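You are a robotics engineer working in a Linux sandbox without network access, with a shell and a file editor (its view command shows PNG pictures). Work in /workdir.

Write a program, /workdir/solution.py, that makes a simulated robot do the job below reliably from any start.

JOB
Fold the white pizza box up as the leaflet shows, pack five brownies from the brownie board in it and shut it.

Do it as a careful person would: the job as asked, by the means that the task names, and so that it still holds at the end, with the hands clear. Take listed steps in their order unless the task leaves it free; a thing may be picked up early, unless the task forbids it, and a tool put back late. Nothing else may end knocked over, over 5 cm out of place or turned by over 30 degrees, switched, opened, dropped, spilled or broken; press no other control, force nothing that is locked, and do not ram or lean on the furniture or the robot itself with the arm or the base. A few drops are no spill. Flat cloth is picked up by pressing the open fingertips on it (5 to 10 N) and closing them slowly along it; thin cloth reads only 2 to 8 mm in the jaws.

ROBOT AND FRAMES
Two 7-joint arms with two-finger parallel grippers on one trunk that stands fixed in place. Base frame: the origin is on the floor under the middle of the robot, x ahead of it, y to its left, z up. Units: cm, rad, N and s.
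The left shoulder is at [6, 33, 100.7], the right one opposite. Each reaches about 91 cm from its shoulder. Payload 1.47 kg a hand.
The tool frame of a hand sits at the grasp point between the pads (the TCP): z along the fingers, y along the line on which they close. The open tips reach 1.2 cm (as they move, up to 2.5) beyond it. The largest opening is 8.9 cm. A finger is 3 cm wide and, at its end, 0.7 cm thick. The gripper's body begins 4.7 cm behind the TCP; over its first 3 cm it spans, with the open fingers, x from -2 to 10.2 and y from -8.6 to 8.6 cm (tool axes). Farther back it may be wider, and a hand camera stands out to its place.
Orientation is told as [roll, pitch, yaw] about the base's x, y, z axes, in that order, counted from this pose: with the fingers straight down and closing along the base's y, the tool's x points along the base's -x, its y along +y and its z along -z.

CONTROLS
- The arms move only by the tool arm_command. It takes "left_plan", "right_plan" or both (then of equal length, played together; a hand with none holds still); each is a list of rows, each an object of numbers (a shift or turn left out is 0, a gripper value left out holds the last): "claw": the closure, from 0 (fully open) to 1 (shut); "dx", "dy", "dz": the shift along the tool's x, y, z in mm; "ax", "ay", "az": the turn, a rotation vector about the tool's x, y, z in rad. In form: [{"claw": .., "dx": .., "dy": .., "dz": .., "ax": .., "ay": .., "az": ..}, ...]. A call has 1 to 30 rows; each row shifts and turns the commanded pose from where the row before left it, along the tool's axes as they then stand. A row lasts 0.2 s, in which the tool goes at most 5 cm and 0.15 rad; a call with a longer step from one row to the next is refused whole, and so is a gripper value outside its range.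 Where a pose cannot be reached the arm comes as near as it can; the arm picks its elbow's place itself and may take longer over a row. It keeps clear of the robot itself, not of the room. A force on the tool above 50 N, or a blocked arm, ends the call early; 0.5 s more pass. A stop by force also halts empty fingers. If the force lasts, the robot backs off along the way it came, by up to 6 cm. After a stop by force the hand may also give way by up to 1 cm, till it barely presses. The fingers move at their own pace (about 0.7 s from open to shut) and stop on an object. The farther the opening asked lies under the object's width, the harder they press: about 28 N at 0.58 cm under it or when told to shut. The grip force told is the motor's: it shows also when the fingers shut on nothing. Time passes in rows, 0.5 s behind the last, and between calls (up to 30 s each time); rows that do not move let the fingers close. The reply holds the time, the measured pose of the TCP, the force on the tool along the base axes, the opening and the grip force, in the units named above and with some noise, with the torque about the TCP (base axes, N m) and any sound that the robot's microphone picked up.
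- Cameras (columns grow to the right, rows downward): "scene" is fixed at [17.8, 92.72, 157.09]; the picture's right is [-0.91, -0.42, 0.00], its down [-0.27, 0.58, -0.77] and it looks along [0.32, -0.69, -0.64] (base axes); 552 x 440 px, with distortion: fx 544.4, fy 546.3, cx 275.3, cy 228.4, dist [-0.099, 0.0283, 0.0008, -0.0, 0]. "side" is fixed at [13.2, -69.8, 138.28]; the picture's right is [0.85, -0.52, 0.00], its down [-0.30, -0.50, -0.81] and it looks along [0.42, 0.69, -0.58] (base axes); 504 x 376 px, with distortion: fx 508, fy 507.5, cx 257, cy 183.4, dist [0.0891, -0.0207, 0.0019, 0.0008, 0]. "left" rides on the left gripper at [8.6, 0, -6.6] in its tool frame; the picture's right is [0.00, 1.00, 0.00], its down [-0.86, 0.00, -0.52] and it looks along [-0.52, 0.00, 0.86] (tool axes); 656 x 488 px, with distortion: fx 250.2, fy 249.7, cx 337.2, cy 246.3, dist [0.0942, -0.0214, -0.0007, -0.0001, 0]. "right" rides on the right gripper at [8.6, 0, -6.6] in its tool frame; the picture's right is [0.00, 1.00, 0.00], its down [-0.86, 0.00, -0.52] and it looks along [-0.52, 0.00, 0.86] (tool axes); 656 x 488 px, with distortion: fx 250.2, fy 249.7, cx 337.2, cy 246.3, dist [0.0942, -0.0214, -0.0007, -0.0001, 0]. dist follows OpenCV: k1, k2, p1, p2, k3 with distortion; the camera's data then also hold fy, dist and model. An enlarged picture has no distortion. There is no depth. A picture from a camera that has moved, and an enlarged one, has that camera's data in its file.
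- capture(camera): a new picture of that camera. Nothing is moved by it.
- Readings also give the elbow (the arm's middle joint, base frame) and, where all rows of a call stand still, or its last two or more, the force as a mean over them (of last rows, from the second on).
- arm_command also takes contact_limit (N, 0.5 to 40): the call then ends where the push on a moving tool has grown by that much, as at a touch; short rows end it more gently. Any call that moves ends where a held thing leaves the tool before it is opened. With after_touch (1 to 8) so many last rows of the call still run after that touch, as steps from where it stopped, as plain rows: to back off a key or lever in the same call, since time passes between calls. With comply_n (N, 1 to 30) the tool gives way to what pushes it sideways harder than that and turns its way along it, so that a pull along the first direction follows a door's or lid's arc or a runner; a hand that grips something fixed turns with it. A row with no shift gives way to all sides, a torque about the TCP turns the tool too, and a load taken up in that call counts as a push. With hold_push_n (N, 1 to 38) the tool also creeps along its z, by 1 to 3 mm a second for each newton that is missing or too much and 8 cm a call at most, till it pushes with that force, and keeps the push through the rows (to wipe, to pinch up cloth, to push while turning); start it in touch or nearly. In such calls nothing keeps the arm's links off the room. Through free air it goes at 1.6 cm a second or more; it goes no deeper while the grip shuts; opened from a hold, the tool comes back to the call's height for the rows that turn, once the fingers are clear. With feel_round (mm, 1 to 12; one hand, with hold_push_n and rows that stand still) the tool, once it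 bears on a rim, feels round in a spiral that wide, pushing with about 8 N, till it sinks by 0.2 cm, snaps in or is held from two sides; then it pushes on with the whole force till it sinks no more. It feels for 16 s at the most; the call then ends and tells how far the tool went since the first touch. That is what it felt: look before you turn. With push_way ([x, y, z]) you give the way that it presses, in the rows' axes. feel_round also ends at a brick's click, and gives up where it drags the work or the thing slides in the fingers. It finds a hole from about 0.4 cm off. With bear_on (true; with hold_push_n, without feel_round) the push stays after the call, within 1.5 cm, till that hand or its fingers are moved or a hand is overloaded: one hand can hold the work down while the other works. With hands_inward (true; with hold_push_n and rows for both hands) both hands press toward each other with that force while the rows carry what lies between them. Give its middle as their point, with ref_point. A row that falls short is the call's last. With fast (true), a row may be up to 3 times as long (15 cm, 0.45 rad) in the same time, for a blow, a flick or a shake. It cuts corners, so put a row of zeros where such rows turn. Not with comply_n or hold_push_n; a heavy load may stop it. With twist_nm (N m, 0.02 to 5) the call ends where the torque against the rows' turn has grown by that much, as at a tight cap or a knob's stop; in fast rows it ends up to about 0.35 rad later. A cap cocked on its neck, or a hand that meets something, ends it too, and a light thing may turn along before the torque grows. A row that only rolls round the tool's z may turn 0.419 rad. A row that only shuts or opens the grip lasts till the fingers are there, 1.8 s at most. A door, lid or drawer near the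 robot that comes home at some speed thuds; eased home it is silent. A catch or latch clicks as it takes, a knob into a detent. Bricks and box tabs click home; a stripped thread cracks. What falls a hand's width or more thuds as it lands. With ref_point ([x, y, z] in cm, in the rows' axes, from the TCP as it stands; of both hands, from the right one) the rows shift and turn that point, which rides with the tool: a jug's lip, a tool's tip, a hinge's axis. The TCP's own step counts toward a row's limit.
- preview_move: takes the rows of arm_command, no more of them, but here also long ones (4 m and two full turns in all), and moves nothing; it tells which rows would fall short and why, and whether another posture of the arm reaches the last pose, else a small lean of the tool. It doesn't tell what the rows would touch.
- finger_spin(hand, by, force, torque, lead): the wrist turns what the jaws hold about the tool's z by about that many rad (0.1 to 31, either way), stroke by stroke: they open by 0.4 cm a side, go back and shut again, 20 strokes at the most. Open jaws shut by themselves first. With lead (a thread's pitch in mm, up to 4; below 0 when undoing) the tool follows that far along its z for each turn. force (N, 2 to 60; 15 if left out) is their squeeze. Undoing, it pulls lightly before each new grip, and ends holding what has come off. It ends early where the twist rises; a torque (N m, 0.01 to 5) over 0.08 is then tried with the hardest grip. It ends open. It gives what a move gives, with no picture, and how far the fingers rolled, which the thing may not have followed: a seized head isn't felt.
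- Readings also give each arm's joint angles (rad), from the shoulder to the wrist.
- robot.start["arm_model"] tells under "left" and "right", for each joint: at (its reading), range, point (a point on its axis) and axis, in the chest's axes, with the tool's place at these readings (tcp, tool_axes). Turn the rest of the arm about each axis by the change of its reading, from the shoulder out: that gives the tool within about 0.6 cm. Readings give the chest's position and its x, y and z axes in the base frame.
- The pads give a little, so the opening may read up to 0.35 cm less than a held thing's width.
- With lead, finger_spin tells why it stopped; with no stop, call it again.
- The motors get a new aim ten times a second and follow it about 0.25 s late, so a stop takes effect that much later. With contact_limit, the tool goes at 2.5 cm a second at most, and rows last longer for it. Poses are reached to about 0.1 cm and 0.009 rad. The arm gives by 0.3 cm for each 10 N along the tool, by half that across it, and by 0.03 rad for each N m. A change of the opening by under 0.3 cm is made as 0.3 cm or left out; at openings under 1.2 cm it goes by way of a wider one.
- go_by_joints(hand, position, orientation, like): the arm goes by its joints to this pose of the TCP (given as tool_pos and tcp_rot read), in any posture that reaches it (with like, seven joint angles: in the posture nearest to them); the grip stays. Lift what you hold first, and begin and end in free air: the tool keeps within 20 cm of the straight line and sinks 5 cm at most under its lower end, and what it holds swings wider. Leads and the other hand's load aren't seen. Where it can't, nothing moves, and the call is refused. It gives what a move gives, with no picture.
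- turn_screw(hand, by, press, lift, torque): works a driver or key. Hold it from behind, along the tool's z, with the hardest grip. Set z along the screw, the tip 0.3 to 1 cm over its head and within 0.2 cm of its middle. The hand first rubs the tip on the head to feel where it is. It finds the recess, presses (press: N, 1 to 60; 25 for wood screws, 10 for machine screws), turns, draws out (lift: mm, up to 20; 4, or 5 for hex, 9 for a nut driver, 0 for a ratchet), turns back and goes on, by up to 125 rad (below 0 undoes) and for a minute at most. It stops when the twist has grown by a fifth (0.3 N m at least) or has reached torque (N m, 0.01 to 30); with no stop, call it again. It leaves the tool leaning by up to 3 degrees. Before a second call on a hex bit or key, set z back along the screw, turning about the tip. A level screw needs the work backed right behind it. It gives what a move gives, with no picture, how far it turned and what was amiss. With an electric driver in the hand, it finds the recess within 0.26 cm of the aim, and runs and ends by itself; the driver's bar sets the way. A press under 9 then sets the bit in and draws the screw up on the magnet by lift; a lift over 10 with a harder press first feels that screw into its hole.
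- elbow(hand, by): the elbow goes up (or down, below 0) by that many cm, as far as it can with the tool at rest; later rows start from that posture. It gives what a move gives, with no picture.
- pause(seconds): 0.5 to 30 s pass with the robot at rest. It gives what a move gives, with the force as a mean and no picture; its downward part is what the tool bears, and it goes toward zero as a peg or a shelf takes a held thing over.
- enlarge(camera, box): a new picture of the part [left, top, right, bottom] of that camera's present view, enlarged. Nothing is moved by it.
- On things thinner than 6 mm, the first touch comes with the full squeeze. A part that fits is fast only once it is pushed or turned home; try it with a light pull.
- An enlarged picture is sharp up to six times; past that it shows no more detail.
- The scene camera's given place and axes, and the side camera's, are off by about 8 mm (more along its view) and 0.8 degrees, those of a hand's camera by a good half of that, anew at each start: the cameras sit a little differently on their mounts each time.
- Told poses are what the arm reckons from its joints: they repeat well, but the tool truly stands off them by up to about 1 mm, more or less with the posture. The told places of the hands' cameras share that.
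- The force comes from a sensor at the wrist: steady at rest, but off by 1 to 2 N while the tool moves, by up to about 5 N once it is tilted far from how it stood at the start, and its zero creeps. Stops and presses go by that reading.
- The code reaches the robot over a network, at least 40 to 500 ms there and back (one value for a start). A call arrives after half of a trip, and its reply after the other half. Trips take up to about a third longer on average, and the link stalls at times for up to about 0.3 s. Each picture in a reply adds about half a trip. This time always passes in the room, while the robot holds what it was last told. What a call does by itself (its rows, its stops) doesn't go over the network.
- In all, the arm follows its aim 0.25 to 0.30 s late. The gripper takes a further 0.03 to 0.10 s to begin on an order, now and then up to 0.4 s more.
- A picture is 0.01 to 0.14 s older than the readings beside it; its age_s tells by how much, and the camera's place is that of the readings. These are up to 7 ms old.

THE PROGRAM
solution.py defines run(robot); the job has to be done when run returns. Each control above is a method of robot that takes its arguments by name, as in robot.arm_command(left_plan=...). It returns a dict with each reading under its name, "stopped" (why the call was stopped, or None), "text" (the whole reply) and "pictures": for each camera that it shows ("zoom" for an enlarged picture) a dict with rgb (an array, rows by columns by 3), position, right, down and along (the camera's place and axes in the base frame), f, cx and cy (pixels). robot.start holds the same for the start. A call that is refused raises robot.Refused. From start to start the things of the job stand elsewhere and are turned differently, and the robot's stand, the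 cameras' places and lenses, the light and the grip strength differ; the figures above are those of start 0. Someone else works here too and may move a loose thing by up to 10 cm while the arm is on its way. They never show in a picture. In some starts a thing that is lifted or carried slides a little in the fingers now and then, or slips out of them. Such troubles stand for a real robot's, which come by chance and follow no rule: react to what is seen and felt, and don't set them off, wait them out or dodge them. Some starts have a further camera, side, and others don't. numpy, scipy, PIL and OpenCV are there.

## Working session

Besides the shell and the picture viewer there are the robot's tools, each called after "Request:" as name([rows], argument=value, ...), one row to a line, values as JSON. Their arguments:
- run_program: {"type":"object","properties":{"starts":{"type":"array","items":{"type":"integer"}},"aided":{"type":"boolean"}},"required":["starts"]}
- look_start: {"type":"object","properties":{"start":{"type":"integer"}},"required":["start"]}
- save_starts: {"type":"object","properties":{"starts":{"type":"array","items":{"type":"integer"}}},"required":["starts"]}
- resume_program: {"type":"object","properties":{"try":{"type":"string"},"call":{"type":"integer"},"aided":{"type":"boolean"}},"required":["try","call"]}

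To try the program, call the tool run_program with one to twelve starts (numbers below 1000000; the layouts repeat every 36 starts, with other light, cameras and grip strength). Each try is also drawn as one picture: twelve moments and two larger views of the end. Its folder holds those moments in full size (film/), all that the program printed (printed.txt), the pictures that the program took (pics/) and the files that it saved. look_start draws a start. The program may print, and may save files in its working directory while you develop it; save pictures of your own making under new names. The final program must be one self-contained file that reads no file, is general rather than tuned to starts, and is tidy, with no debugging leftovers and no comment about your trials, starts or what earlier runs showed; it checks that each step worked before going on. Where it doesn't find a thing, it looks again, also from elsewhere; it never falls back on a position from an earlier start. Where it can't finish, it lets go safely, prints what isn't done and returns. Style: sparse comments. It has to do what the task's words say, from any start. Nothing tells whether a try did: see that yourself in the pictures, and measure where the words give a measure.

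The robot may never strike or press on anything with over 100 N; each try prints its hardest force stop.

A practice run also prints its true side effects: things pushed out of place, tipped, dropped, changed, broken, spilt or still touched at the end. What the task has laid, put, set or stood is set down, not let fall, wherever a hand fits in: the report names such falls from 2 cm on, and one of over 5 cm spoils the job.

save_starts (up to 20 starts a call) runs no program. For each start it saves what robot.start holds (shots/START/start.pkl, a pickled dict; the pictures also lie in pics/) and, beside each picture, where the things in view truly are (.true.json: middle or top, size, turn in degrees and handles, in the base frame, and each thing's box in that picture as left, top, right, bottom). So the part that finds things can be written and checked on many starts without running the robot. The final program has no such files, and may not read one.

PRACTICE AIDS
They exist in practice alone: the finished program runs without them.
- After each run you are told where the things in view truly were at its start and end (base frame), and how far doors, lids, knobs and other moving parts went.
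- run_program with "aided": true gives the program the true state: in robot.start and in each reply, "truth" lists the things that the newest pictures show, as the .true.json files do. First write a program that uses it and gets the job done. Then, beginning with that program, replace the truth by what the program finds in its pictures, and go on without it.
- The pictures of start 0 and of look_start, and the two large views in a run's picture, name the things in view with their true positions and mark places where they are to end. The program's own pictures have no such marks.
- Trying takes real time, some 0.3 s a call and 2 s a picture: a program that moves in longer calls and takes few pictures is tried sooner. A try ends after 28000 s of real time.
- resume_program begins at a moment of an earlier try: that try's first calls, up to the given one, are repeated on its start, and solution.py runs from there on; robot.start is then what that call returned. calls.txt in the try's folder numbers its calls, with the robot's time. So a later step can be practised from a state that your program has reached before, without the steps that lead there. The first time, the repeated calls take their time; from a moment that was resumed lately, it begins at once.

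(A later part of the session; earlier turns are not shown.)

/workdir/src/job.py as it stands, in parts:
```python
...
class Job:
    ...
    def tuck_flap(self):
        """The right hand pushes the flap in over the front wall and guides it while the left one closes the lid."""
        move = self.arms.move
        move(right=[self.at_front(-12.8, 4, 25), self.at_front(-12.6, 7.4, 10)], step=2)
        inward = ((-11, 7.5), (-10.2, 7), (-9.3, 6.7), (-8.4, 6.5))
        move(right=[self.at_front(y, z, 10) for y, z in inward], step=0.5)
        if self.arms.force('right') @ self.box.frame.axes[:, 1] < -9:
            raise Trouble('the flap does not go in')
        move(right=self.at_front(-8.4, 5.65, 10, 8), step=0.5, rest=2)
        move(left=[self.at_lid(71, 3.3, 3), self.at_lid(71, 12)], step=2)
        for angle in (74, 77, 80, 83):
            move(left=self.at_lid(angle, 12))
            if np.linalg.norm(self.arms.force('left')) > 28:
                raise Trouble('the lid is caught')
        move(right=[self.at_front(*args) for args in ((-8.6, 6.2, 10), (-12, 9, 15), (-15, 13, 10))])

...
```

```bash
cd /workdir && for s in 100 104 109; do ./T 081 $s 15 150 | tail -14; done
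```

```text
[358] 722 r(0.10 -13.99 6.85) F(0 -0 0) w6.00 |l F(1 -3 22)  
[359] 726 r(0.05 -9.79 5.29) F(1 -3 -1) w6.00 |l F(-0 -1 23)  
[360] 727 r(-0.03 -9.77 4.96) F(0 -3 6) w6.07 g1.8 |l F(1 -2 22)  
[361] 729 l(0.11 -0.42 8.75) F(0 3 2) w0.00 |r F(0 -2 7)  
[362] 730 l(0.11 -0.63 8.25) F(-1 2 4) w0.00 |r F(0 -2 8)  
[363] 732 l(0.15 -0.81 7.63) F(-1 2 4) w0.00 |r F(0 -2 7)  
[364] 733 l(0.16 -0.91 7.25) F(-1 4 7) w0.00 |r F(1 -2 7)  
[365] 734 l(0.28 -0.85 6.93) F(-2 6 12) w0.00 |r F(0 -3 7)  
[366] 736 r(0.01 -16.31 12.42) F(0 -0 0) w6.00   Er[12,-30,130,0.9,0.1,-0.6]
[367] 738 l(0.15 -1.18 5.40) F(-4 2 20) w0.00  
[369] 744 l(0.26 -1.37 11.78) F(1 -0 0) w0.00  
[370] 747 l(3.10 16.80 16.87) F(1 -0 0) w0.00 r(3.06 -14.89 17.05) F(0 0 0) w0.00   El[14,31,129,0.1,0.1,0.2]
  LOOK True 224/304 8.0s at [49.68  1.04 74.02] -0.8 true [] bw=86 fbe=91 ffe=90 fs=90 fW=92 flap=88 fw=92 iw=88 lid=96 nbe=90 nfe=90 ns=97 nW=90 wt=7
PRINT The box is folded, holds five brownies and is shut.
[351] 672 r(-0.02 -13.95 6.80) F(0 0 0) w6.01 |l F(0 -4 21)  
[352] 675 r(-0.02 -9.87 5.27) F(0 -3 -0) w6.01 |l F(0 -2 21)  
[353] 677 r(-0.03 -9.92 4.88) F(1 -3 6) w6.08 g1.8 |l F(1 -3 20)  
[354] 679 l(0.05 -0.29 8.73) F(-0 2 2) w0.00 |r F(-0 -3 8)  
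[355] 680 l(0.00 -0.55 8.37) F(-1 2 5) w0.00 |r F(-0 -3 8)  
[356] 680 l(0.02 -0.63 7.70) F(0 3 4) w0.00 |r F(-1 -3 8)  
[357] 682 l(0.02 -0.76 7.13) F(-1 3 5) w0.00 |r F(-0 -3 8)  
[358] 682 l(0.03 -0.82 6.75) F(-2 4 9) w0.00 |r F(-0 -3 8)  
[359] 684 r(-0.02 -16.36 12.41) F(-0 -1 1) w6.01   Er[15,-29,129,0.5,0.2,-0.3]
[360] 686 l(0.07 -1.09 5.40) F(-3 2 18) w0.00  
[362] 692 l(0.11 -1.16 11.87) F(0 0 -0) w0.00  
[363] 696 l(3.01 16.99 16.87) F(0 -0 -0) w0.00 r(2.96 -14.91 16.91) F(0 -0 0) w0.00   El[17,30,128,0.2,0.2,0.0]
  LOOK True 236/322 9.7s at [53.48  0.98 74.05] -0.1 true [] bw=87 fbe=91 ffe=87 fs=90 fW=92 flap=89 fw=89 iw=93 lid=96 nbe=91 nfe=90 ns=97 nW=90 wt=9
PRINT The box is folded, holds five brownies and is shut.
[355] 666 r(-0.02 -14.03 6.86) F(-0 1 -0) w6.01 |l F(1 -3 17)  
[356] 669 r(0.01 -9.96 5.28) F(2 -3 -1) w6.01 |l F(-0 -2 18)  
[357] 670 r(-0.06 -9.99 4.87) F(0 -3 5) w6.05 g0.6 |l F(0 -2 17)  
[358] 672 l(0.02 -0.16 9.10) F(0 3 3) w0.00 |r F(1 -2 5)  
[359] 673 l(0.02 -0.42 8.64) F(-0 2 6) w0.00 |r F(-0 -3 6)  
[360] 674 l(0.00 -0.62 7.93) F(1 2 3) w0.00 |r F(0 -2 5)  
[361] 675 l(0.01 -0.75 7.33) F(1 2 4) w0.00 |r F(0 -2 5)  
[362] 676 l(0.04 -0.83 6.93) F(-0 3 6) w0.00 |r F(0 -2 5)  
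[363] 679 r(0.02 -16.38 12.45) F(-0 0 -0) w6.01   Er[12,-31,130,0.6,0.0,-0.3]
[364] 681 l(0.03 -0.97 5.38) F(-1 1 16) w0.00  
[366] 688 l(0.02 -0.97 12.17) F(0 -1 0) w0.00  
[367] 691 l(3.02 16.98 17.12) F(0 -0 0) w0.00 r(3.09 -14.98 17.04) F(0 -0 -0) w0.00   El[14,31,129,0.0,0.1,0.3]
  LOOK True 246/319 10.1s at [48.95  0.69 74.03] -0.3 true [] bw=87 fbe=90 ffe=90 fs=90 fW=96 flap=88 fw=89 iw=78 lid=95 nbe=91 nfe=90 ns=97 nW=90 wt=
PRINT The box is folded, holds five brownies and is shut.
```

```bash
cd /workdir && cut -c1-170 runs/089*/log.txt | sed -n 2,200p; for d in runs/080* runs/081*; do echo $d $(awk '/^== /{p=($2==15)} p' $d/log.txt | grep -E ' l\(.* (6|7)\.[0-9]+\) F.*\|r' | tail -2 | sed -E 's/.* l(\([^)]*\) F\([^)]*\)).*/\1/'); done
```

```text
[359] 622 l(-0.04 33.79 2.81) F(-0 0 0) w0.00 r(0.01 -10.97 2.03) F(0 -0 -1) w5.98 ffe=90 fW=94 flap=48 fw=90 iw=97 nfe=90 nW=94 wt=82  El[17,38,128,-0.4,0.2,0.1] Er[17,-
[360] 625 l(0.09 18.30 18.79) F(-1 1 -0) w0.00 lid=10  El[4,31,130,-0.2,-0.2,0.3]
[361] 627 l(0.10 5.28 17.39) F(-0 1 0) w0.00 lid=24 
[362] 630 l(0.07 -2.13 9.42) F(-1 1 1) w0.00 lid=71  El[16,30,128,0.0,0.2,0.7]
[363] 633 l(0.15 9.04 5.71) F(-0 -4 23) w0.00 bw=86 fbe=89 nbe=89 
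[364] 634 l(0.17 8.97 5.68) F(1 2 20) w0.00  
[365] 635 l(0.16 8.69 5.69) F(1 1 20) w0.00 bw=90 
[366] 636 l(0.15 8.62 5.68) F(-0 3 20) w0.00  
[367] 638 r(-0.07 -13.99 6.87) F(0 -0 -1) w5.98 |l F(-0 2 19)  
[368] 640 r(-0.06 -9.94 5.81) F(1 -3 -3) w5.98 |l F(-2 5 22) flap=96 
[369] 642 r(-0.11 -9.86 4.94) F(-1 -4 6) w6.05 g1.3 |l F(1 3 19) flap=98 
[370] 644 l(0.04 -0.20 8.78) F(-1 3 3) w0.00 |r F(-0 -2 6)  
[371] 645 l(0.06 -0.45 8.37) F(-2 3 5) w0.00 |r F(-1 -3 7) flap=103 lid=73 
[372] 645 l(0.06 -0.63 7.71) F(-1 3 4) w0.00 |r F(-1 -2 7) lid=78 
[373] 646 l(0.03 -0.72 7.21) F(-2 3 7) w0.00 |r F(-1 -2 7) flap=107 lid=81 
[374] 647 l(0.07 -0.72 6.95) F(-6 7 16) w0.00 |r F(-0 -3 6)  
[375] 649 r(-0.06 -16.36 12.43) F(1 0 0) w5.98 fs=89 flap=92 lid=88 ns=89  Er[8,-32,130,0.2,-0.1,0.1]
[376] 650 l(0.13 -0.99 5.48) F(-5 3 23) w0.00 flap=89 lid=92 
[378] 656 l(0.23 -0.97 11.85) F(-0 0 0) w0.00  
[379] 659 l(3.05 16.98 16.92) F(-1 0 0) w0.00 r(2.93 -14.98 17.01) F(0 0 -1) w0.00   El[9,31,130,-0.1,-0.1,0.5]
  LOOK True 225/324 12.0s at [44.3   0.53 73.97] -0.6 true ([44.3, 0.7, 74.1], -1.0) bw=87 fbe=89 ffe=90 fs=90 fW=93 flap=87 fw=89 iw=86!97 lid=94 nbe=91 nfe=90 ns=90 nW=
PRINT The box is folded, holds five brownies and is shut.
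== end call 381 robot 659s real 105s
runs/080_start67
runs/080_start69 (0.20 -0.79 7.32) F(-2 4 5) (0.22 -0.81 7.15) F(-5 7 14)
runs/080_start70 (0.08 -0.97 7.35) F(-2 4 5) (0.09 -0.98 7.17) F(-6 7 12)
runs/080_start72 (0.02 -0.68 7.24) F(-0 3 6) (0.07 -0.75 6.93) F(-3 5 12)
runs/080_start76
runs/080_start77 (0.05 -0.80 7.17) F(-2 4 6) (0.09 -0.82 6.90) F(-5 6 12)
runs/080_start80 (0.09 -0.88 7.24) F(-2 3 5) (0.16 -0.82 7.01) F(-5 7 13)
runs/080_start84 (-0.01 -0.75 7.48) F(-1 4 7) (-0.03 -0.72 7.19) F(-6 8 15)
runs/080_start86 (0.06 -0.86 7.33) F(0 3 4) (0.08 -0.91 6.94) F(-1 4 8)
runs/080_start87 (0.03 -0.62 7.28) F(-2 3 6) (0.04 -0.67 6.96) F(-4 5 10)
runs/080_start91 (-0.00 -0.60 7.22) F(0 3 5) (0.00 -0.68 6.88) F(-2 5 10)
runs/080_start92 (0.03 -0.75 7.22) F(-2 3 5) (0.05 -0.73 6.82) F(-2 4 8)
runs/081_start100 (0.16 -0.91 7.25) F(-1 4 7) (0.28 -0.85 6.93) F(-2 6 12)
runs/081_start101 (0.14 -0.85 7.19) F(-3 3 7) (0.17 -0.79 6.96) F(-5 6 13)
runs/081_start102 (-0.01 -0.83 7.30) F(-1 3 6) (-0.01 -0.86 7.04) F(-4 6 12)
runs/081_start103 (-0.10 -0.96 7.38) F(-1 3 5) (-0.10 -1.02 6.98) F(-2 5 9)
runs/081_start104 (0.02 -0.76 7.13) F(-1 3 5) (0.03 -0.82 6.75) F(-2 4 9)
runs/081_start105 (-0.05 -0.70 7.27) F(-2 2 5) (-0.05 -0.73 6.85) F(-3 4 9)
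runs/081_start106 (0.07 -0.61 7.24) F(-2 4 7) (0.10 -0.62 7.11) F(-5 6 15)
runs/081_start107 (0.06 -0.73 7.27) F(-0 3 4) (0.08 -0.78 6.81) F(-1 5 8)
runs/081_start108
runs/081_start109 (0.01 -0.75 7.33) F(1 2 4) (0.04 -0.83 6.93) F(-0 3 6)
runs/081_start110 (0.10 -0.77 7.25) F(-1 3 4) (0.13 -0.79 6.81) F(-2 5 8)
runs/081_start112 (-0.08 -0.77 7.19) F(-1 3 5) (-0.06 -0.86 6.82) F(-2 4 9)
```

```bash
cd /workdir && sed -i "s/if np.linalg.norm(self.arms.force('left')) > 28:/if np.linalg.norm(self.arms.force('left')) > 32:/" src/job.py && ls src && ./M && tail -c 300 solution.py && grep -n "^RESUME\|^CHEAT\|^LAST" solution.py | cut -c1-60
```

```text
arms.py
cake.py
dbg.py
eyes.py
geo.py
job.py
table.py
Tue Dec 29 12:27:50 2026
ex'] if ST else 0)]
Job.__init__, Job.steps = jinit, steps
_run = run
def run(robot):
    try: _run(robot)
    except SystemExit: pass
    except Exception: log('PRINT CRASH', traceback.format_exc())
    log(f'== end call {D.n} robot {D.job.arms.reading["time"]:.0f}s real {_time.time()-D.t0:.0f}s')
1619:RESUME=None
1620:CHEAT=0
1621:LAST=99
```

Request:
run_program(starts=[111,114,115,117,118,119,121,124,125,126,129,130])

```text
start 111: the program ran to its end; ended at 686 s after 381 calls; force stops 0; side effects: none; picture: runs/090_start111/film.png
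truly, at the start (base frame, cm): white pizza box middle [52.8, 1.7, 74.2], turned -10.0 degrees; brownie middle [59.4, -22.2, 76.1], turned 103.0 degrees; white pizza box inside top [52.9, 1.9, 74.3], turned -10.0 degrees; brownie middle [67.8, -20.6, 76.1], turned 106.0 degrees; brownie middle [60.8, -29.4, 76.0], turned 97.0 degrees; brownie middle [69.2, -27.9, 76.0], turned 99.0 degrees; brownie middle [51.8, -27.4, 76.1], turned 101.0 degrees; white pizza box left back ear middle [43.4, 15.7, 74.2], turned to 0.0 degrees (shut 90.0, open 0.0); white pizza box left side middle [41.3, 3.7, 74.2], turned to -0.0 degrees (shut 90.0, open 0.0); white pizza box back wall middle [55.0, 13.7, 74.2], turned to 0.0 degrees (shut 90.0, open 0.0); brownie board middle [60.1, -25.8, 74.7], turned 101.0 degrees; white pizza box left lid wing middle [46.5, 27.4, 74.2], turned to 0.0 degrees (shut 90.0, open 0.0); white pizza box lid middle [57.0, 25.3, 74.2], turned to 0.0 degrees (shut 90.0, open 0.0); white pizza box inner wall middle [49.7, -16.0, 74.2], turned to -0.0 degrees (shut 90.0, open 0.0); white pizza box left front ear middle [39.2, -8.3, 74.2], turned to -0.0 degrees (shut 90.0, open 0.0); white pizza box front wall middle [50.7, -10.4, 74.2], turned to 0.0 degrees (shut 90.0, open 0.0)
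truly, at the end (base frame, cm): white pizza box middle [48.8, 0.8, 74.1], turned 0.0 degrees; brownie middle [53.6, 4.6, 75.2], turned 91.0 degrees; white pizza box inside top [48.8, 1.0, 74.3], turned 0.0 degrees; brownie middle [53.7, -2.2, 75.2], turned 91.0 degrees; brownie middle [43.5, 4.5, 75.2], turned 91.0 degrees; white pizza box wall top middle [48.8, -8.5, 79.3], turned to 81.6 degrees (shut 90.0, open 0.0); white pizza box front wall middle [48.9, -8.8, 76.7], turned to 89.5 degrees (shut 90.0, open 0.0); white pizza box inner wall middle [48.8, -8.1, 76.8], turned to 97.6 degrees (shut 90.0, open 0.0); white pizza box right front ear middle [55.1, -8.5, 76.7], turned to 89.6 degrees (shut 90.0, open 0.0); white pizza box lid flap middle [48.8, -7.8, 76.5], turned to 88.1 degrees (shut 90.0, open 0.0); white pizza box back wall middle [48.7, 10.5, 76.7], turned to 90.0 degrees (shut 90.0, open 0.0); white pizza box right back ear middle [55.0, 10.2, 76.7], turned to 89.6 degrees (shut 90.0, open 0.0); white pizza box left front ear middle [42.6, -8.6, 76.7], turned to 89.6 degrees (shut 90.0, open 0.0); white pizza box left back ear middle [42.4, 10.1, 76.7], turned to 89.6 degrees (shut 90.0, open 0.0); white pizza box lid middle [48.8, 1.3, 78.9], turned to 92.1 degrees (shut 90.0, open 0.0); white pizza box right lid wing middle [57.4, 1.1, 76.9], turned to 92.4 degrees (shut 90.0, open 0.0)
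truly, parts that move: white pizza box left back ear turns from 90 (shut) to 0 (open) degrees: 0 at the start, -15.8 to 156.9 on the way, 89.6 at the end; white pizza box left side turns from 90 (shut) to 0 (open) degrees: -0 at the start, -0 to 141.9 on the way, 89.4 at the end; white pizza box back wall turns from 90 (shut) to 0 (open) degrees: 0 at the start, -0.5 to 90.5 on the way, 90 at the end; white pizza box left lid wing turns from 90 (shut) to 0 (open) degrees: 0 at the start, 0 to 160 on the way, 93.4 at the end; white pizza box lid turns from 90 (shut) to 0 (open) degrees: 0 at the start, -1.2 to 92.1 on the way, 92.1 at the end; white pizza box inner wall turns from 90 (shut) to 0 (open) degrees: -0 at the start, -0.3 to 108.6 on the way, 97.6 at the end; white pizza box left front ear turns from 90 (shut) to 0 (open) degrees: -0 at the start, -15.9 to 147 on the way, 89.6 at the end; white pizza box front wall turns from 90 (shut) to 0 (open) degrees: 0 at the start, 0 to 90.7 on the way, 89.5 at the end
The box is folded, holds five brownies and is shut.

start 114: the program ran to its end; ended at 650 s after 375 calls; force stops 0; side effects: none; picture: runs/090_start114/film.png
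truly, at the start (base frame, cm): white pizza box middle [59.6, 1.7, 74.2], turned -17.0 degrees; brownie middle [55.3, -24.5, 75.9], turned -92.0 degrees; white pizza box inside top [59.7, 1.9, 74.3], turned -17.0 degrees; brownie middle [63.9, -27.9, 75.9], turned -88.0 degrees; brownie middle [46.8, -24.8, 75.9], turned -90.0 degrees; brownie middle [55.5, -31.9, 75.9], turned -85.0 degrees; brownie middle [47.0, -32.2, 75.9], turned -83.0 degrees; white pizza box left side middle [48.4, 5.2, 74.2], turned to -0.0 degrees (shut 90.0, open 0.0); white pizza box left front ear middle [44.8, -6.5, 74.2], turned to 0.0 degrees (shut 90.0, open 0.0); white pizza box front wall middle [56.0, -10.0, 74.2], turned to 0.0 degrees (shut 90.0, open 0.0); white pizza box left back ear middle [52.1, 16.8, 74.2], turned to -0.0 degrees (shut 90.0, open 0.0); white pizza box wall top middle [55.1, -12.7, 74.2], turned to 0.0 degrees (shut 90.0, open 0.0); white pizza box inner wall middle [54.3, -15.4, 74.1], turned to 0.0 degrees (shut 90.0, open 0.0); white pizza box back wall middle [63.3, 13.4, 74.2], turned to -0.1 degrees (shut 90.0, open 0.0); brownie board middle [55.4, -28.2, 74.5], turned -88.0 degrees; white pizza box right side middle [70.8, -1.8, 74.2], turned to -0.0 degrees (shut 90.0, open 0.0)
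truly, at the end (base frame, cm): white pizza box middle [49.0, 1.1, 74.1], turned 0.0 degrees; brownie middle [53.7, 4.9, 75.2], turned -90.0 degrees; white pizza box inside top [49.0, 1.3, 74.3], turned 0.0 degrees; brownie middle [53.5, -1.9, 75.2], turned -90.0 degrees; brownie middle [48.6, 1.6, 75.2], turned -90.0 degrees; brownie middle [43.7, 5.0, 75.2], turned -90.0 degrees; brownie middle [43.7, -1.8, 75.2], turned -90.0 degrees; white pizza box right lid wing middle [57.8, 24.1, 80.3], turned to 93.1 degrees (shut 90.0, open 0.0); white pizza box lid middle [49.2, 24.4, 78.2], turned to -1.2 degrees (shut 90.0, open 0.0); white pizza box left lid wing middle [40.6, 24.3, 80.3], turned to 93.5 degrees (shut 90.0, open 0.0); white pizza box right back ear middle [55.4, 10.4, 76.7], turned to 89.0 degrees (shut 90.0, open 0.0); white pizza box lid flap middle [49.3, 34.1, 82.7], turned to 48.4 degrees (shut 90.0, open 0.0); white pizza box back wall middle [49.1, 13.2, 74.9], turned to 17.4 degrees (shut 90.0, open 0.0); white pizza box right side middle [58.2, 1.0, 76.7], turned to 89.3 degrees (shut 90.0, open 0.0); white pizza box wall top middle [48.9, -8.2, 79.3], turned to 81.6 degrees (shut 90.0, open 0.0); white pizza box left back ear middle [42.7, 10.4, 76.8], turned to 92.0 degrees (shut 90.0, open 0.0)
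truly, parts that move: white pizza box left side turns from 90 (shut) to 0 (open) degrees: -0 at the start, -0 to 141.7 on the way, 88.9 at the end; white pizza box left front ear turns from 90 (shut) to 0 (open) degrees: 0 at the start, -14.8 to 147.5 on the way, 89.6 at the end; white pizza box front wall turns from 90 (shut) to 0 (open) degrees: 0 at the start, 0 to 90.5 on the way, 89.5 at the end; white pizza box left back ear turns from 90 (shut) to 0 (open) degrees: -0 at the start, -14.8 to 157.8 on the way, 92 at the end; white pizza box wall top turns from 90 (shut) to 0 (open) degrees: 0 at the start, 0 to 96.7 on the way, 81.6 at the end; white pizza box inner wall turns from 90 (shut) to 0 (open) degrees: 0 at the start, -0.2 to 107.3 on the way, 97.5 at the end; white pizza box back wall turns from 90 (shut) to 0 (open) degrees: -0.1 at the start, -0.4 to 17.4 on the way, 17.4 at the end; white pizza box right side turns from 90 (shut) to 0 (open) degrees: -0 at the start, -0 to 138.5 on the way, 89.3 at the end
Stopped: could not pack five brownies. Not done: pack five brownies, shut the lid

start 115: the program ran to its end; ended at 638 s after 368 calls; force stops 0; side effects: none; picture: runs/090_start115/film.png
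truly, at the start (base frame, cm): white pizza box middle [55.7, 7.2, 74.1], turned -14.0 degrees; brownie middle [54.1, -33.7, 75.9], turned -73.0 degrees; white pizza box inside top [55.7, 7.4, 74.3], turned -14.0 degrees; brownie middle [52.6, -26.4, 75.9], turned -80.0 degrees; brownie middle [62.4, -31.9, 75.9], turned -75.0 degrees; brownie middle [60.9, -24.7, 75.9], turned -82.0 degrees; brownie middle [70.0, -26.5, 75.9], turned -78.0 degrees; white pizza box left side middle [44.3, 10.0, 74.1], turned to 0.0 degrees (shut 90.0, open 0.0); white pizza box back wall middle [58.6, 19.1, 74.1], turned to -0.0 degrees (shut 90.0, open 0.0); white pizza box left back ear middle [47.2, 21.8, 74.1], turned to 0.0 degrees (shut 90.0, open 0.0); white pizza box front wall middle [52.8, -4.7, 74.1], turned to -0.0 degrees (shut 90.0, open 0.0); white pizza box right side middle [67.1, 4.5, 74.1], turned to 0.0 degrees (shut 90.0, open 0.0); white pizza box left front ear middle [41.4, -1.9, 74.1], turned to -0.0 degrees (shut 90.0, open 0.0); white pizza box wall top middle [52.1, -7.5, 74.1], turned to -0.0 degrees (shut 90.0, open 0.0); white pizza box right back ear middle [69.9, 16.3, 74.1], turned to 0.0 degrees (shut 90.0, open 0.0); white pizza box inner wall middle [51.5, -10.2, 74.1], turned to 0.0 degrees (shut 90.0, open 0.0)
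truly, at the end (base frame, cm): white pizza box middle [49.8, 0.9, 74.1], turned 0.0 degrees; brownie middle [54.5, 4.8, 75.2], turned -90.0 degrees; white pizza box inside top [49.8, 1.0, 74.3], turned 0.0 degrees; brownie middle [54.7, -2.2, 75.2], turned -90.0 degrees; brownie middle [49.6, 1.2, 75.2], turned -90.0 degrees; brownie middle [44.7, 4.7, 75.2], turned -90.0 degrees; brownie middle [44.6, -2.1, 75.2], turned -90.0 degrees; white pizza box wall top middle [49.7, -8.5, 79.3], turned to 82.2 degrees (shut 90.0, open 0.0); white pizza box front wall middle [49.7, -8.8, 76.7], turned to 89.5 degrees (shut 90.0, open 0.0); white pizza box inner wall middle [49.7, -8.1, 76.8], turned to 96.9 degrees (shut 90.0, open 0.0); white pizza box right front ear middle [55.9, -8.5, 76.7], turned to 89.6 degrees (shut 90.0, open 0.0); white pizza box lid flap middle [49.7, -7.8, 76.5], turned to 88.1 degrees (shut 90.0, open 0.0); white pizza box back wall middle [49.8, 10.5, 76.7], turned to 89.9 degrees (shut 90.0, open 0.0); white pizza box right back ear middle [56.1, 10.2, 76.7], turned to 89.6 degrees (shut 90.0, open 0.0); white pizza box left front ear middle [43.5, -8.4, 76.7], turned to 89.6 degrees (shut 90.0, open 0.0); white pizza box left back ear middle [43.5, 10.2, 76.7], turned to 89.6 degrees (shut 90.0, open 0.0)
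truly, parts that move: white pizza box left side turns from 90 (shut) to 0 (open) degrees: 0 at the start, 0 to 141.2 on the way, 89.4 at the end; white pizza box back wall turns from 90 (shut) to 0 (open) degrees: -0 at the start, -0.6 to 90.5 on the way, 89.9 at the end; white pizza box left back ear turns from 90 (shut) to 0 (open) degrees: 0 at the start, -13.6 to 156.2 on the way, 89.6 at the end; white pizza box front wall turns from 90 (shut) to 0 (open) degrees: -0 at the start, -0.1 to 90.6 on the way, 89.5 at the end; white pizza box right side turns from 90 (shut) to 0 (open) degrees: 0 at the start, 0 to 138.5 on the way, 89.4 at the end; white pizza box left front ear turns from 90 (shut) to 0 (open) degrees: -0 at the start, -13.6 to 149 on the way, 89.6 at the end; white pizza box wall top turns from 90 (shut) to 0 (open) degrees: -0 at the start, -0 to 96.7 on the way, 82.2 at the end; white pizza box right back ear turns from 90 (shut) to 0 (open) degrees: 0 at the start, -8 to 153.4 on the way, 89.6 at the end
The box is folded, holds five brownies and is shut.

start 117: the program ran to its end; ended at 584 s after 333 calls; force stops 0; side effects: none; picture: runs/090_start117/film.png
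truly, at the start (base frame, cm): white pizza box middle [55.3, 4.7, 74.1], turned 23.0 degrees; brownie middle [45.3, -33.9, 75.9], turned -174.0 degrees; white pizza box inside top [55.2, 4.9, 74.3], turned 23.0 degrees; brownie middle [49.5, -42.1, 75.9], turned -177.0 degrees; brownie middle [44.8, -25.4, 75.9], turned -171.0 degrees; brownie middle [52.2, -25.0, 75.9], turned -179.0 degrees; brownie middle [52.7, -33.4, 75.9], turned 180.0 degrees; white pizza box left side middle [44.5, 0.1, 74.1], turned to 0.0 degrees (shut 90.0, open 0.0); white pizza box left back ear middle [39.8, 11.3, 74.1], turned to 0.0 degrees (shut 90.0, open 0.0); white pizza box back wall middle [50.5, 16.0, 74.1], turned to -0.0 degrees (shut 90.0, open 0.0); white pizza box left front ear middle [49.4, -11.1, 74.1], turned to -0.0 degrees (shut 90.0, open 0.0); white pizza box front wall middle [60.1, -6.5, 74.1], turned to -0.0 degrees (shut 90.0, open 0.0); white pizza box left lid wing middle [35.9, 22.8, 74.1], turned to 0.0 degrees (shut 90.0, open 0.0); white pizza box right side middle [66.1, 9.4, 74.1], turned to 0.0 degrees (shut 90.0, open 0.0); white pizza box wall top middle [61.3, -9.1, 74.1], turned to -0.0 degrees (shut 90.0, open 0.0); white pizza box lid middle [45.9, 26.7, 74.1], turned to -0.0 degrees (shut 90.0, open 0.0)
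truly, at the end (base frame, cm): white pizza box middle [48.9, 1.1, 74.1], turned 0.0 degrees; brownie middle [53.6, 1.0, 75.2], turned 180.0 degrees; white pizza box inside top [48.9, 1.2, 74.3], turned 0.0 degrees; brownie middle [48.7, 1.5, 75.2], turned -180.0 degrees; brownie middle [43.8, 4.9, 75.2], turned -180.0 degrees; brownie middle [43.7, -1.9, 75.2], turned 180.0 degrees; brownie middle [44.8, -25.4, 75.9], turned -171.0 degrees; white pizza box right lid wing middle [57.5, 24.2, 80.3], turned to 92.9 degrees (shut 90.0, open 0.0); white pizza box lid middle [48.9, 24.4, 78.3], turned to -1.2 degrees (shut 90.0, open 0.0); white pizza box left lid wing middle [40.4, 24.2, 80.3], turned to 94.9 degrees (shut 90.0, open 0.0); white pizza box right back ear middle [55.2, 10.4, 76.7], turned to 89.5 degrees (shut 90.0, open 0.0); white pizza box lid flap middle [48.9, 34.1, 82.8], turned to 48.5 degrees (shut 90.0, open 0.0); white pizza box back wall middle [48.9, 13.2, 74.9], turned to 17.6 degrees (shut 90.0, open 0.0); white pizza box left back ear middle [42.6, 10.4, 76.8], turned to 90.5 degrees (shut 90.0, open 0.0); brownie board middle [49.0, -33.7, 74.5], turned -177.0 degrees; white pizza box right side middle [58.1, 1.1, 76.7], turned to 89.6 degrees (shut 90.0, open 0.0)
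truly, parts that move: white pizza box left side turns from 90 (shut) to 0 (open) degrees: 0 at the start, 0 to 142.1 on the way, 88.9 at the end; white pizza box left back ear turns from 90 (shut) to 0 (open) degrees: 0 at the start, -16.4 to 156.5 on the way, 90.5 at the end; white pizza box back wall turns from 90 (shut) to 0 (open) degrees: -0 at the start, -0.6 to 17.6 on the way, 17.6 at the end; white pizza box left front ear turns from 90 (shut) to 0 (open) degrees: -0 at the start, -16.4 to 150.5 on the way, 89.6 at the end; white pizza box front wall turns from 90 (shut) to 0 (open) degrees: -0 at the start, -0.1 to 90.6 on the way, 89.5 at the end; white pizza box left lid wing turns from 90 (shut) to 0 (open) degrees: 0 at the start, 0 to 162.3 on the way, 94.9 at the end; white pizza box right side turns from 90 (shut) to 0 (open) degrees: 0 at the start, 0 to 139.2 on the way, 89.6 at the end; white pizza box wall top turns from 90 (shut) to 0 (open) degrees: -0 at the start, -0 to 97.1 on the way, 81.6 at the end
pack a brownie: the brownie is not in the fingers
Stopped: there is no room for another brownie. Not done: pack five brownies, shut the lid

start 118: the program ran to its end; ended at 670 s after 373 calls; force stops 0; side effects: none; picture: runs/090_start118/film.png
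truly, at the start (base frame, cm): white pizza box middle [54.7, 2.1, 74.1], turned -13.0 degrees; brownie middle [56.2, -26.7, 75.9], turned -106.0 degrees; white pizza box inside top [54.7, 2.3, 74.3], turned -13.0 degrees; brownie middle [63.7, -32.1, 75.9], turned -103.0 degrees; brownie middle [47.9, -24.8, 75.9], turned -105.0 degrees; brownie middle [54.5, -33.9, 75.9], turned -100.0 degrees; brownie middle [46.3, -32.0, 75.9], turned -97.0 degrees; white pizza box left side middle [43.3, 4.7, 74.1], turned to 0.0 degrees (shut 90.0, open 0.0); white pizza box left front ear middle [40.6, -7.2, 74.1], turned to -0.0 degrees (shut 90.0, open 0.0); white pizza box left back ear middle [46.0, 16.6, 74.1], turned to 0.0 degrees (shut 90.0, open 0.0); white pizza box front wall middle [52.0, -9.8, 74.1], turned to -0.0 degrees (shut 90.0, open 0.0); white pizza box back wall middle [57.4, 14.0, 74.1], turned to -0.0 degrees (shut 90.0, open 0.0); white pizza box wall top middle [51.3, -12.6, 74.1], turned to -0.0 degrees (shut 90.0, open 0.0); white pizza box inner wall middle [50.7, -15.4, 74.1], turned to 0.0 degrees (shut 90.0, open 0.0); white pizza box right side middle [66.1, -0.5, 74.1], turned to 0.0 degrees (shut 90.0, open 0.0); white pizza box right front ear middle [63.4, -12.4, 74.1], turned to -0.0 degrees (shut 90.0, open 0.0)
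truly, at the end (base frame, cm): white pizza box middle [51.4, 0.9, 74.1], turned 0.0 degrees; brownie middle [56.4, 4.7, 75.2], turned -90.0 degrees; white pizza box inside top [51.4, 1.1, 74.3], turned 0.0 degrees; brownie middle [56.3, -2.0, 75.2], turned -90.0 degrees; brownie middle [51.3, 1.4, 75.2], turned -90.0 degrees; brownie middle [46.4, 4.8, 75.2], turned -90.0 degrees; brownie middle [46.3, -2.1, 75.2], turned -90.0 degrees; white pizza box wall top middle [51.4, -8.4, 79.3], turned to 82.0 degrees (shut 90.0, open 0.0); white pizza box front wall middle [51.4, -8.7, 76.7], turned to 89.5 degrees (shut 90.0, open 0.0); white pizza box right front ear middle [57.7, -8.4, 76.7], turned to 89.6 degrees (shut 90.0, open 0.0); white pizza box inner wall middle [51.4, -8.0, 76.8], turned to 97.1 degrees (shut 90.0, open 0.0); white pizza box lid flap middle [51.4, -7.7, 76.5], turned to 88.0 degrees (shut 90.0, open 0.0); white pizza box back wall middle [51.4, 10.6, 76.7], turned to 89.8 degrees (shut 90.0, open 0.0); white pizza box right back ear middle [57.7, 10.3, 76.7], turned to 89.9 degrees (shut 90.0, open 0.0); white pizza box left front ear middle [45.2, -8.4, 76.7], turned to 89.6 degrees (shut 90.0, open 0.0); white pizza box left back ear middle [45.1, 10.3, 76.7], turned to 89.6 degrees (shut 90.0, open 0.0)
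truly, parts that move: white pizza box left side turns from 90 (shut) to 0 (open) degrees: 0 at the start, 0 to 142 on the way, 89.4 at the end; white pizza box left front ear turns from 90 (shut) to 0 (open) degrees: -0 at the start, -16 to 149.1 on the way, 89.6 at the end; white pizza box left back ear turns from 90 (shut) to 0 (open) degrees: 0 at the start, -16 to 155 on the way, 89.6 at the end; white pizza box front wall turns from 90 (shut) to 0 (open) degrees: -0 at the start, -0.1 to 90.7 on the way, 89.5 at the end; white pizza box back wall turns from 90 (shut) to 0 (open) degrees: -0 at the start, -0.5 to 90.5 on the way, 89.8 at the end; white pizza box wall top turns from 90 (shut) to 0 (open) degrees: -0 at the start, -0 to 97.1 on the way, 82 at the end; white pizza box inner wall turns from 90 (shut) to 0 (open) degrees: 0 at the start, -0.3 to 108.6 on the way, 97.1 at the end; white pizza box right side turns from 90 (shut) to 0 (open) degrees: 0 at the start, 0 to 138.2 on the way, 89.5 at the end
The box is folded, holds five brownies and is shut.

start 119: the program ran to its end; ended at 606 s after 352 calls; force stops 0; side effects: none; picture: runs/090_start119/film.png
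truly, at the start (base frame, cm): white pizza box middle [60.4, 2.1, 74.2], turned -2.0 degrees; brownie middle [74.6, -31.9, 75.9], turned 74.0 degrees; white pizza box inside top [60.4, 2.3, 74.3], turned -2.0 degrees; brownie middle [65.3, -32.6, 75.9], turned 71.0 degrees; brownie middle [72.1, -38.9, 75.9], turned 67.0 degrees; brownie middle [80.2, -41.6, 75.9], turned 69.0 degrees; brownie middle [82.6, -34.6, 75.9], turned 76.0 degrees; white pizza box left side middle [48.7, 2.5, 74.2], turned to -0.0 degrees (shut 90.0, open 0.0); white pizza box left back ear middle [49.1, 14.6, 74.2], turned to -0.0 degrees (shut 90.0, open 0.0); white pizza box left front ear middle [48.3, -9.8, 74.2], turned to 0.0 degrees (shut 90.0, open 0.0); white pizza box back wall middle [60.8, 14.3, 74.2], turned to -0.1 degrees (shut 90.0, open 0.0); white pizza box front wall middle [60.0, -10.1, 74.2], turned to 0.0 degrees (shut 90.0, open 0.0); white pizza box wall top middle [59.9, -13.0, 74.2], turned to 0.0 degrees (shut 90.0, open 0.0); white pizza box left lid wing middle [50.4, 26.7, 74.1], turned to 0.0 degrees (shut 90.0, open 0.0); white pizza box inner wall middle [59.8, -15.8, 74.1], turned to 0.0 degrees (shut 90.0, open 0.0); white pizza box right side middle [72.1, 1.8, 74.2], turned to -0.0 degrees (shut 90.0, open 0.0)
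truly, at the end (base frame, cm): white pizza box middle [53.3, 1.3, 74.1], turned -1.0 degrees; brownie middle [58.2, 5.0, 75.2], turned 89.0 degrees; white pizza box inside top [53.3, 1.4, 74.3], turned -1.0 degrees; brownie middle [58.1, -1.8, 75.2], turned 89.0 degrees; brownie middle [53.2, 1.6, 75.2], turned 89.0 degrees; brownie middle [48.4, 5.1, 75.2], turned 89.0 degrees; brownie middle [48.3, -1.6, 75.2], turned 89.0 degrees; white pizza box wall top middle [53.1, -8.1, 79.3], turned to 81.6 degrees (shut 90.0, open 0.0); white pizza box front wall middle [53.1, -8.4, 76.7], turned to 89.5 degrees (shut 90.0, open 0.0); white pizza box inner wall middle [53.1, -7.7, 76.8], turned to 97.6 degrees (shut 90.0, open 0.0); white pizza box right front ear middle [59.3, -8.2, 76.7], turned to 89.6 degrees (shut 90.0, open 0.0); white pizza box lid flap middle [53.1, -7.3, 76.5], turned to 85.3 degrees (shut 90.0, open 0.0); white pizza box back wall middle [53.5, 11.0, 76.7], turned to 87.7 degrees (shut 90.0, open 0.0); white pizza box right back ear middle [59.8, 10.5, 76.7], turned to 89.5 degrees (shut 90.0, open 0.0); white pizza box left front ear middle [46.9, -8.0, 76.7], turned to 89.6 degrees (shut 90.0, open 0.0); white pizza box left back ear middle [47.2, 10.7, 76.7], turned to 89.7 degrees (shut 90.0, open 0.0)
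truly, parts that move: white pizza box left side turns from 90 (shut) to 0 (open) degrees: -0 at the start, -0 to 142.4 on the way, 89.6 at the end; white pizza box left back ear turns from 90 (shut) to 0 (open) degrees: -0 at the start, -17.2 to 155.4 on the way, 89.7 at the end; white pizza box left front ear turns from 90 (shut) to 0 (open) degrees: 0 at the start, -17.2 to 149.4 on the way, 89.6 at the end; white pizza box back wall turns from 90 (shut) to 0 (open) degrees: -0.1 at the start, -0.3 to 90.5 on the way, 87.7 at the end; white pizza box front wall turns from 90 (shut) to 0 (open) degrees: 0 at the start, 0 to 90.6 on the way, 89.5 at the end; white pizza box wall top turns from 90 (shut) to 0 (open) degrees: 0 at the start, 0 to 97.3 on the way, 81.6 at the end; white pizza box left lid wing turns from 90 (shut) to 0 (open) degrees: 0 at the start, 0 to 158.3 on the way, 92 at the end; white pizza box inner wall turns from 90 (shut) to 0 (open) degrees: 0 at the start, -0.1 to 107.4 on the way, 97.6 at the end
The box is folded, holds five brownies and is shut.

start 121: the program ran to its end; ended at 725 s after 418 calls; force stops 0; side effects: none; picture: runs/090_start121/film.png
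truly, at the start (base frame, cm): white pizza box middle [64.8, -1.0, 74.2], turned -3.0 degrees; brownie middle [64.7, -25.4, 76.1], turned 71.0 degrees; white pizza box inside top [64.8, -0.8, 74.3], turned -3.0 degrees; brownie middle [79.5, -34.5, 76.0], turned 69.0 degrees; brownie middle [74.0, -24.7, 76.1], turned 73.0 degrees; brownie middle [71.5, -31.7, 76.0], turned 67.0 degrees; brownie middle [82.0, -27.5, 76.1], turned 76.0 degrees; white pizza box left side middle [53.1, -0.5, 74.2], turned to -0.0 degrees (shut 90.0, open 0.0); white pizza box left back ear middle [53.6, 11.7, 74.2], turned to 0.0 degrees (shut 90.0, open 0.0); white pizza box left front ear middle [52.5, -12.7, 74.2], turned to -0.0 degrees (shut 90.0, open 0.0); white pizza box inner wall middle [63.9, -19.0, 74.1], turned to -0.0 degrees (shut 90.0, open 0.0); brownie board middle [72.7, -28.2, 74.7], turned 71.0 degrees; white pizza box left lid wing middle [55.2, 23.7, 74.2], turned to 0.0 degrees (shut 90.0, open 0.0); white pizza box wall top middle [64.1, -16.1, 74.2], turned to -0.0 degrees (shut 90.0, open 0.0); white pizza box back wall middle [65.3, 11.2, 74.2], turned to 0.0 degrees (shut 90.0, open 0.0); white pizza box front wall middle [64.2, -13.2, 74.2], turned to 0.0 degrees (shut 90.0, open 0.0)
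truly, at the end (base frame, cm): white pizza box middle [55.9, 0.8, 74.1], turned 0.0 degrees; brownie middle [60.8, 4.7, 75.2], turned 90.0 degrees; white pizza box inside top [56.0, 1.0, 74.3], turned 0.0 degrees; brownie middle [61.0, -2.2, 75.2], turned 90.0 degrees; brownie middle [56.0, 1.2, 75.2], turned 90.0 degrees; brownie middle [51.0, 4.7, 75.2], turned 90.0 degrees; brownie middle [51.0, -2.1, 75.2], turned 90.0 degrees; white pizza box wall top middle [55.9, -8.5, 79.3], turned to 81.9 degrees (shut 90.0, open 0.0); white pizza box front wall middle [55.9, -8.9, 76.7], turned to 89.5 degrees (shut 90.0, open 0.0); white pizza box inner wall middle [55.9, -8.2, 76.8], turned to 97.3 degrees (shut 90.0, open 0.0); white pizza box right front ear middle [62.2, -8.5, 76.7], turned to 89.6 degrees (shut 90.0, open 0.0); white pizza box lid flap middle [55.9, -7.8, 76.5], turned to 87.8 degrees (shut 90.0, open 0.0); white pizza box back wall middle [56.0, 10.5, 76.7], turned to 89.8 degrees (shut 90.0, open 0.0); white pizza box right back ear middle [62.3, 10.1, 76.7], turned to 90.1 degrees (shut 90.0, open 0.0); white pizza box left front ear middle [49.7, -8.5, 76.7], turned to 89.6 degrees (shut 90.0, open 0.0); white pizza box left back ear middle [49.7, 10.2, 76.7], turned to 89.6 degrees (shut 90.0, open 0.0)
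truly, parts that move: white pizza box left side turns from 90 (shut) to 0 (open) degrees: -0 at the start, -0 to 141.6 on the way, 89.4 at the end; white pizza box left back ear turns from 90 (shut) to 0 (open) degrees: 0 at the start, -14.6 to 155.6 on the way, 89.6 at the end; white pizza box left front ear turns from 90 (shut) to 0 (open) degrees: -0 at the start, -14.6 to 149.6 on the way, 89.6 at the end; white pizza box inner wall turns from 90 (shut) to 0 (open) degrees: -0 at the start, -0.3 to 108.1 on the way, 97.3 at the end; white pizza box left lid wing turns from 90 (shut) to 0 (open) degrees: 0 at the start, 0 to 160 on the way, 93 at the end; white pizza box wall top turns from 90 (shut) to 0 (open) degrees: -0 at the start, -0 to 97.1 on the way, 81.9 at the end; white pizza box back wall turns from 90 (shut) to 0 (open) degrees: 0 at the start, -0.7 to 90.5 on the way, 89.8 at the end; white pizza box front wall turns from 90 (shut) to 0 (open) degrees: 0 at the start, -0.1 to 90.7 on the way, 89.5 at the end
move the box to a free place: there is no room for the fingers on the board
pack a brownie: the brownie is not in the fingers
The box is folded, holds five brownies and is shut.

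start 124: the program ran to its end; ended at 724 s after 397 calls; force stops 0; side effects: none; picture: runs/090_start124/film.png
truly, at the start (base frame, cm): white pizza box middle [56.7, 7.8, 74.1], turned 11.0 degrees; brownie middle [43.5, -28.6, 75.9], turned -83.0 degrees; white pizza box inside top [56.7, 8.0, 74.3], turned 11.0 degrees; brownie middle [60.9, -29.7, 75.9], turned -81.0 degrees; brownie middle [44.7, -35.9, 75.9], turned -76.0 degrees; brownie middle [51.9, -27.3, 75.9], turned -85.0 degrees; brownie middle [53.1, -34.6, 75.9], turned -79.0 degrees; white pizza box left side middle [45.2, 5.6, 74.1], turned to 0.0 degrees (shut 90.0, open 0.0); white pizza box left back ear middle [42.9, 17.6, 74.1], turned to 0.0 degrees (shut 90.0, open 0.0); brownie board middle [52.5, -31.0, 74.5], turned -81.0 degrees; white pizza box back wall middle [54.4, 19.8, 74.1], turned to -0.0 degrees (shut 90.0, open 0.0); white pizza box left front ear middle [47.5, -6.4, 74.1], turned to -0.0 degrees (shut 90.0, open 0.0); white pizza box front wall middle [59.0, -4.2, 74.1], turned to -0.0 degrees (shut 90.0, open 0.0); white pizza box left lid wing middle [41.7, 29.7, 74.1], turned to 0.0 degrees (shut 90.0, open 0.0); white pizza box wall top middle [59.5, -7.0, 74.1], turned to -0.0 degrees (shut 90.0, open 0.0); white pizza box right side middle [68.2, 10.0, 74.1], turned to 0.0 degrees (shut 90.0, open 0.0)
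truly, at the end (base frame, cm): white pizza box middle [51.4, 1.1, 74.1], turned -1.0 degrees; brownie middle [56.1, 5.0, 75.2], turned -91.0 degrees; white pizza box inside top [51.4, 1.3, 74.3], turned -1.0 degrees; brownie middle [56.0, -1.8, 75.2], turned -90.0 degrees; brownie middle [51.1, 1.6, 75.2], turned -90.0 degrees; brownie middle [46.1, 5.1, 75.2], turned -91.0 degrees; brownie middle [46.0, -1.6, 75.2], turned -90.0 degrees; white pizza box wall top middle [51.3, -8.2, 79.3], turned to 82.4 degrees (shut 90.0, open 0.0); white pizza box front wall middle [51.3, -8.5, 76.7], turned to 89.5 degrees (shut 90.0, open 0.0); white pizza box inner wall middle [51.3, -7.8, 76.8], turned to 96.8 degrees (shut 90.0, open 0.0); white pizza box right front ear middle [57.5, -8.3, 76.7], turned to 89.6 degrees (shut 90.0, open 0.0); white pizza box lid flap middle [51.3, -7.5, 76.5], turned to 88.1 degrees (shut 90.0, open 0.0); white pizza box back wall middle [51.5, 10.8, 76.7], turned to 90.0 degrees (shut 90.0, open 0.0); white pizza box right back ear middle [57.8, 10.4, 76.7], turned to 89.6 degrees (shut 90.0, open 0.0); white pizza box left front ear middle [45.0, -8.1, 76.7], turned to 89.6 degrees (shut 90.0, open 0.0); white pizza box left back ear middle [45.2, 10.5, 76.7], turned to 89.6 degrees (shut 90.0, open 0.0)
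truly, parts that move: white pizza box left side turns from 90 (shut) to 0 (open) degrees: 0 at the start, 0 to 141.1 on the way, 89.4 at the end; white pizza box left back ear turns from 90 (shut) to 0 (open) degrees: 0 at the start, -13.6 to 155.1 on the way, 89.6 at the end; white pizza box back wall turns from 90 (shut) to 0 (open) degrees: -0 at the start, -1 to 90.5 on the way, 90 at the end; white pizza box left front ear turns from 90 (shut) to 0 (open) degrees: -0 at the start, -13.6 to 148.8 on the way, 89.6 at the end; white pizza box front wall turns from 90 (shut) to 0 (open) degrees: -0 at the start, -0 to 90.7 on the way, 89.5 at the end; white pizza box left lid wing turns from 90 (shut) to 0 (open) degrees: 0 at the start, 0 to 160.2 on the way, 93.6 at the end; white pizza box wall top turns from 90 (shut) to 0 (open) degrees: -0 at the start, -0 to 96.3 on the way, 82.4 at the end; white pizza box right side turns from 90 (shut) to 0 (open) degrees: 0 at the start, 0 to 138.7 on the way, 89.4 at the end
The box is folded, holds five brownies and is shut.

start 125: the program ran to its end; ended at 798 s after 378 calls; force stops 0; side effects: none; picture: runs/090_start125/film.png
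truly, at the start (base frame, cm): white pizza box middle [62.3, 9.7, 74.2], turned 24.0 degrees; brownie middle [57.8, -24.1, 75.9], turned -85.0 degrees; white pizza box inside top [62.2, 9.9, 74.3], turned 24.0 degrees; brownie middle [57.8, -16.7, 75.9], turned -93.0 degrees; brownie middle [66.3, -24.2, 75.9], turned -88.0 degrees; brownie middle [74.8, -20.6, 75.9], turned -91.0 degrees; brownie middle [66.3, -16.8, 75.9], turned -94.0 degrees; brownie board middle [66.3, -20.5, 74.5], turned -91.0 degrees; white pizza box left back ear middle [46.6, 16.1, 74.2], turned to -0.0 degrees (shut 90.0, open 0.0); white pizza box left front ear middle [56.6, -6.2, 74.2], turned to 0.0 degrees (shut 90.0, open 0.0); white pizza box left side middle [51.6, 4.9, 74.2], turned to -0.0 degrees (shut 90.0, open 0.0); white pizza box left lid wing middle [42.6, 27.5, 74.1], turned to 0.0 degrees (shut 90.0, open 0.0); white pizza box inner wall middle [69.6, -6.7, 74.2], turned to 0.0 degrees (shut 90.0, open 0.0); white pizza box wall top middle [68.4, -4.1, 74.2], turned to 0.0 degrees (shut 90.0, open 0.0); white pizza box back wall middle [57.3, 20.9, 74.2], turned to -0.1 degrees (shut 90.0, open 0.0); white pizza box front wall middle [67.3, -1.5, 74.2], turned to 0.0 degrees (shut 90.0, open 0.0)
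truly, at the end (base frame, cm): white pizza box middle [49.4, 0.9, 74.1], turned 0.0 degrees; brownie middle [54.4, 4.7, 75.2], turned -90.0 degrees; white pizza box inside top [49.4, 1.0, 74.3], turned 0.0 degrees; brownie middle [54.4, -2.1, 75.2], turned -90.0 degrees; brownie middle [49.5, 1.3, 75.2], turned -90.0 degrees; brownie middle [44.4, 4.7, 75.2], turned -90.0 degrees; brownie middle [44.3, -2.0, 75.2], turned -90.0 degrees; white pizza box wall top middle [49.4, -8.5, 79.3], turned to 82.4 degrees (shut 90.0, open 0.0); white pizza box front wall middle [49.4, -8.8, 76.7], turned to 89.5 degrees (shut 90.0, open 0.0); white pizza box inner wall middle [49.4, -8.1, 76.8], turned to 96.8 degrees (shut 90.0, open 0.0); white pizza box right front ear middle [55.6, -8.5, 76.7], turned to 89.6 degrees (shut 90.0, open 0.0); white pizza box lid flap middle [49.4, -7.7, 76.5], turned to 87.7 degrees (shut 90.0, open 0.0); white pizza box back wall middle [49.5, 10.5, 76.7], turned to 89.6 degrees (shut 90.0, open 0.0); white pizza box right back ear middle [55.8, 10.1, 76.7], turned to 90.2 degrees (shut 90.0, open 0.0); white pizza box left front ear middle [43.1, -8.4, 76.7], turned to 89.6 degrees (shut 90.0, open 0.0); white pizza box left back ear middle [43.2, 10.3, 76.7], turned to 89.6 degrees (shut 90.0, open 0.0)
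truly, parts that move: white pizza box left back ear turns from 90 (shut) to 0 (open) degrees: -0 at the start, -14.1 to 154.6 on the way, 89.6 at the end; white pizza box left front ear turns from 90 (shut) to 0 (open) degrees: 0 at the start, -14.2 to 148.2 on the way, 89.6 at the end; white pizza box left side turns from 90 (shut) to 0 (open) degrees: -0 at the start, -0 to 141.4 on the way, 89.5 at the end; white pizza box left lid wing turns from 90 (shut) to 0 (open) degrees: 0 at the start, 0 to 160.3 on the way, 93.8 at the end; white pizza box inner wall turns from 90 (shut) to 0 (open) degrees: 0 at the start, -0.3 to 108.1 on the way, 96.8 at the end; white pizza box wall top turns from 90 (shut) to 0 (open) degrees: 0 at the start, 0 to 97.5 on the way, 82.4 at the end; white pizza box back wall turns from 90 (shut) to 0 (open) degrees: -0.1 at the start, -0.9 to 90.5 on the way, 89.6 at the end; white pizza box front wall turns from 90 (shut) to 0 (open) degrees: 0 at the start, -0.1 to 90.6 on the way, 89.5 at the end
The box is folded, holds five brownies and is shut.

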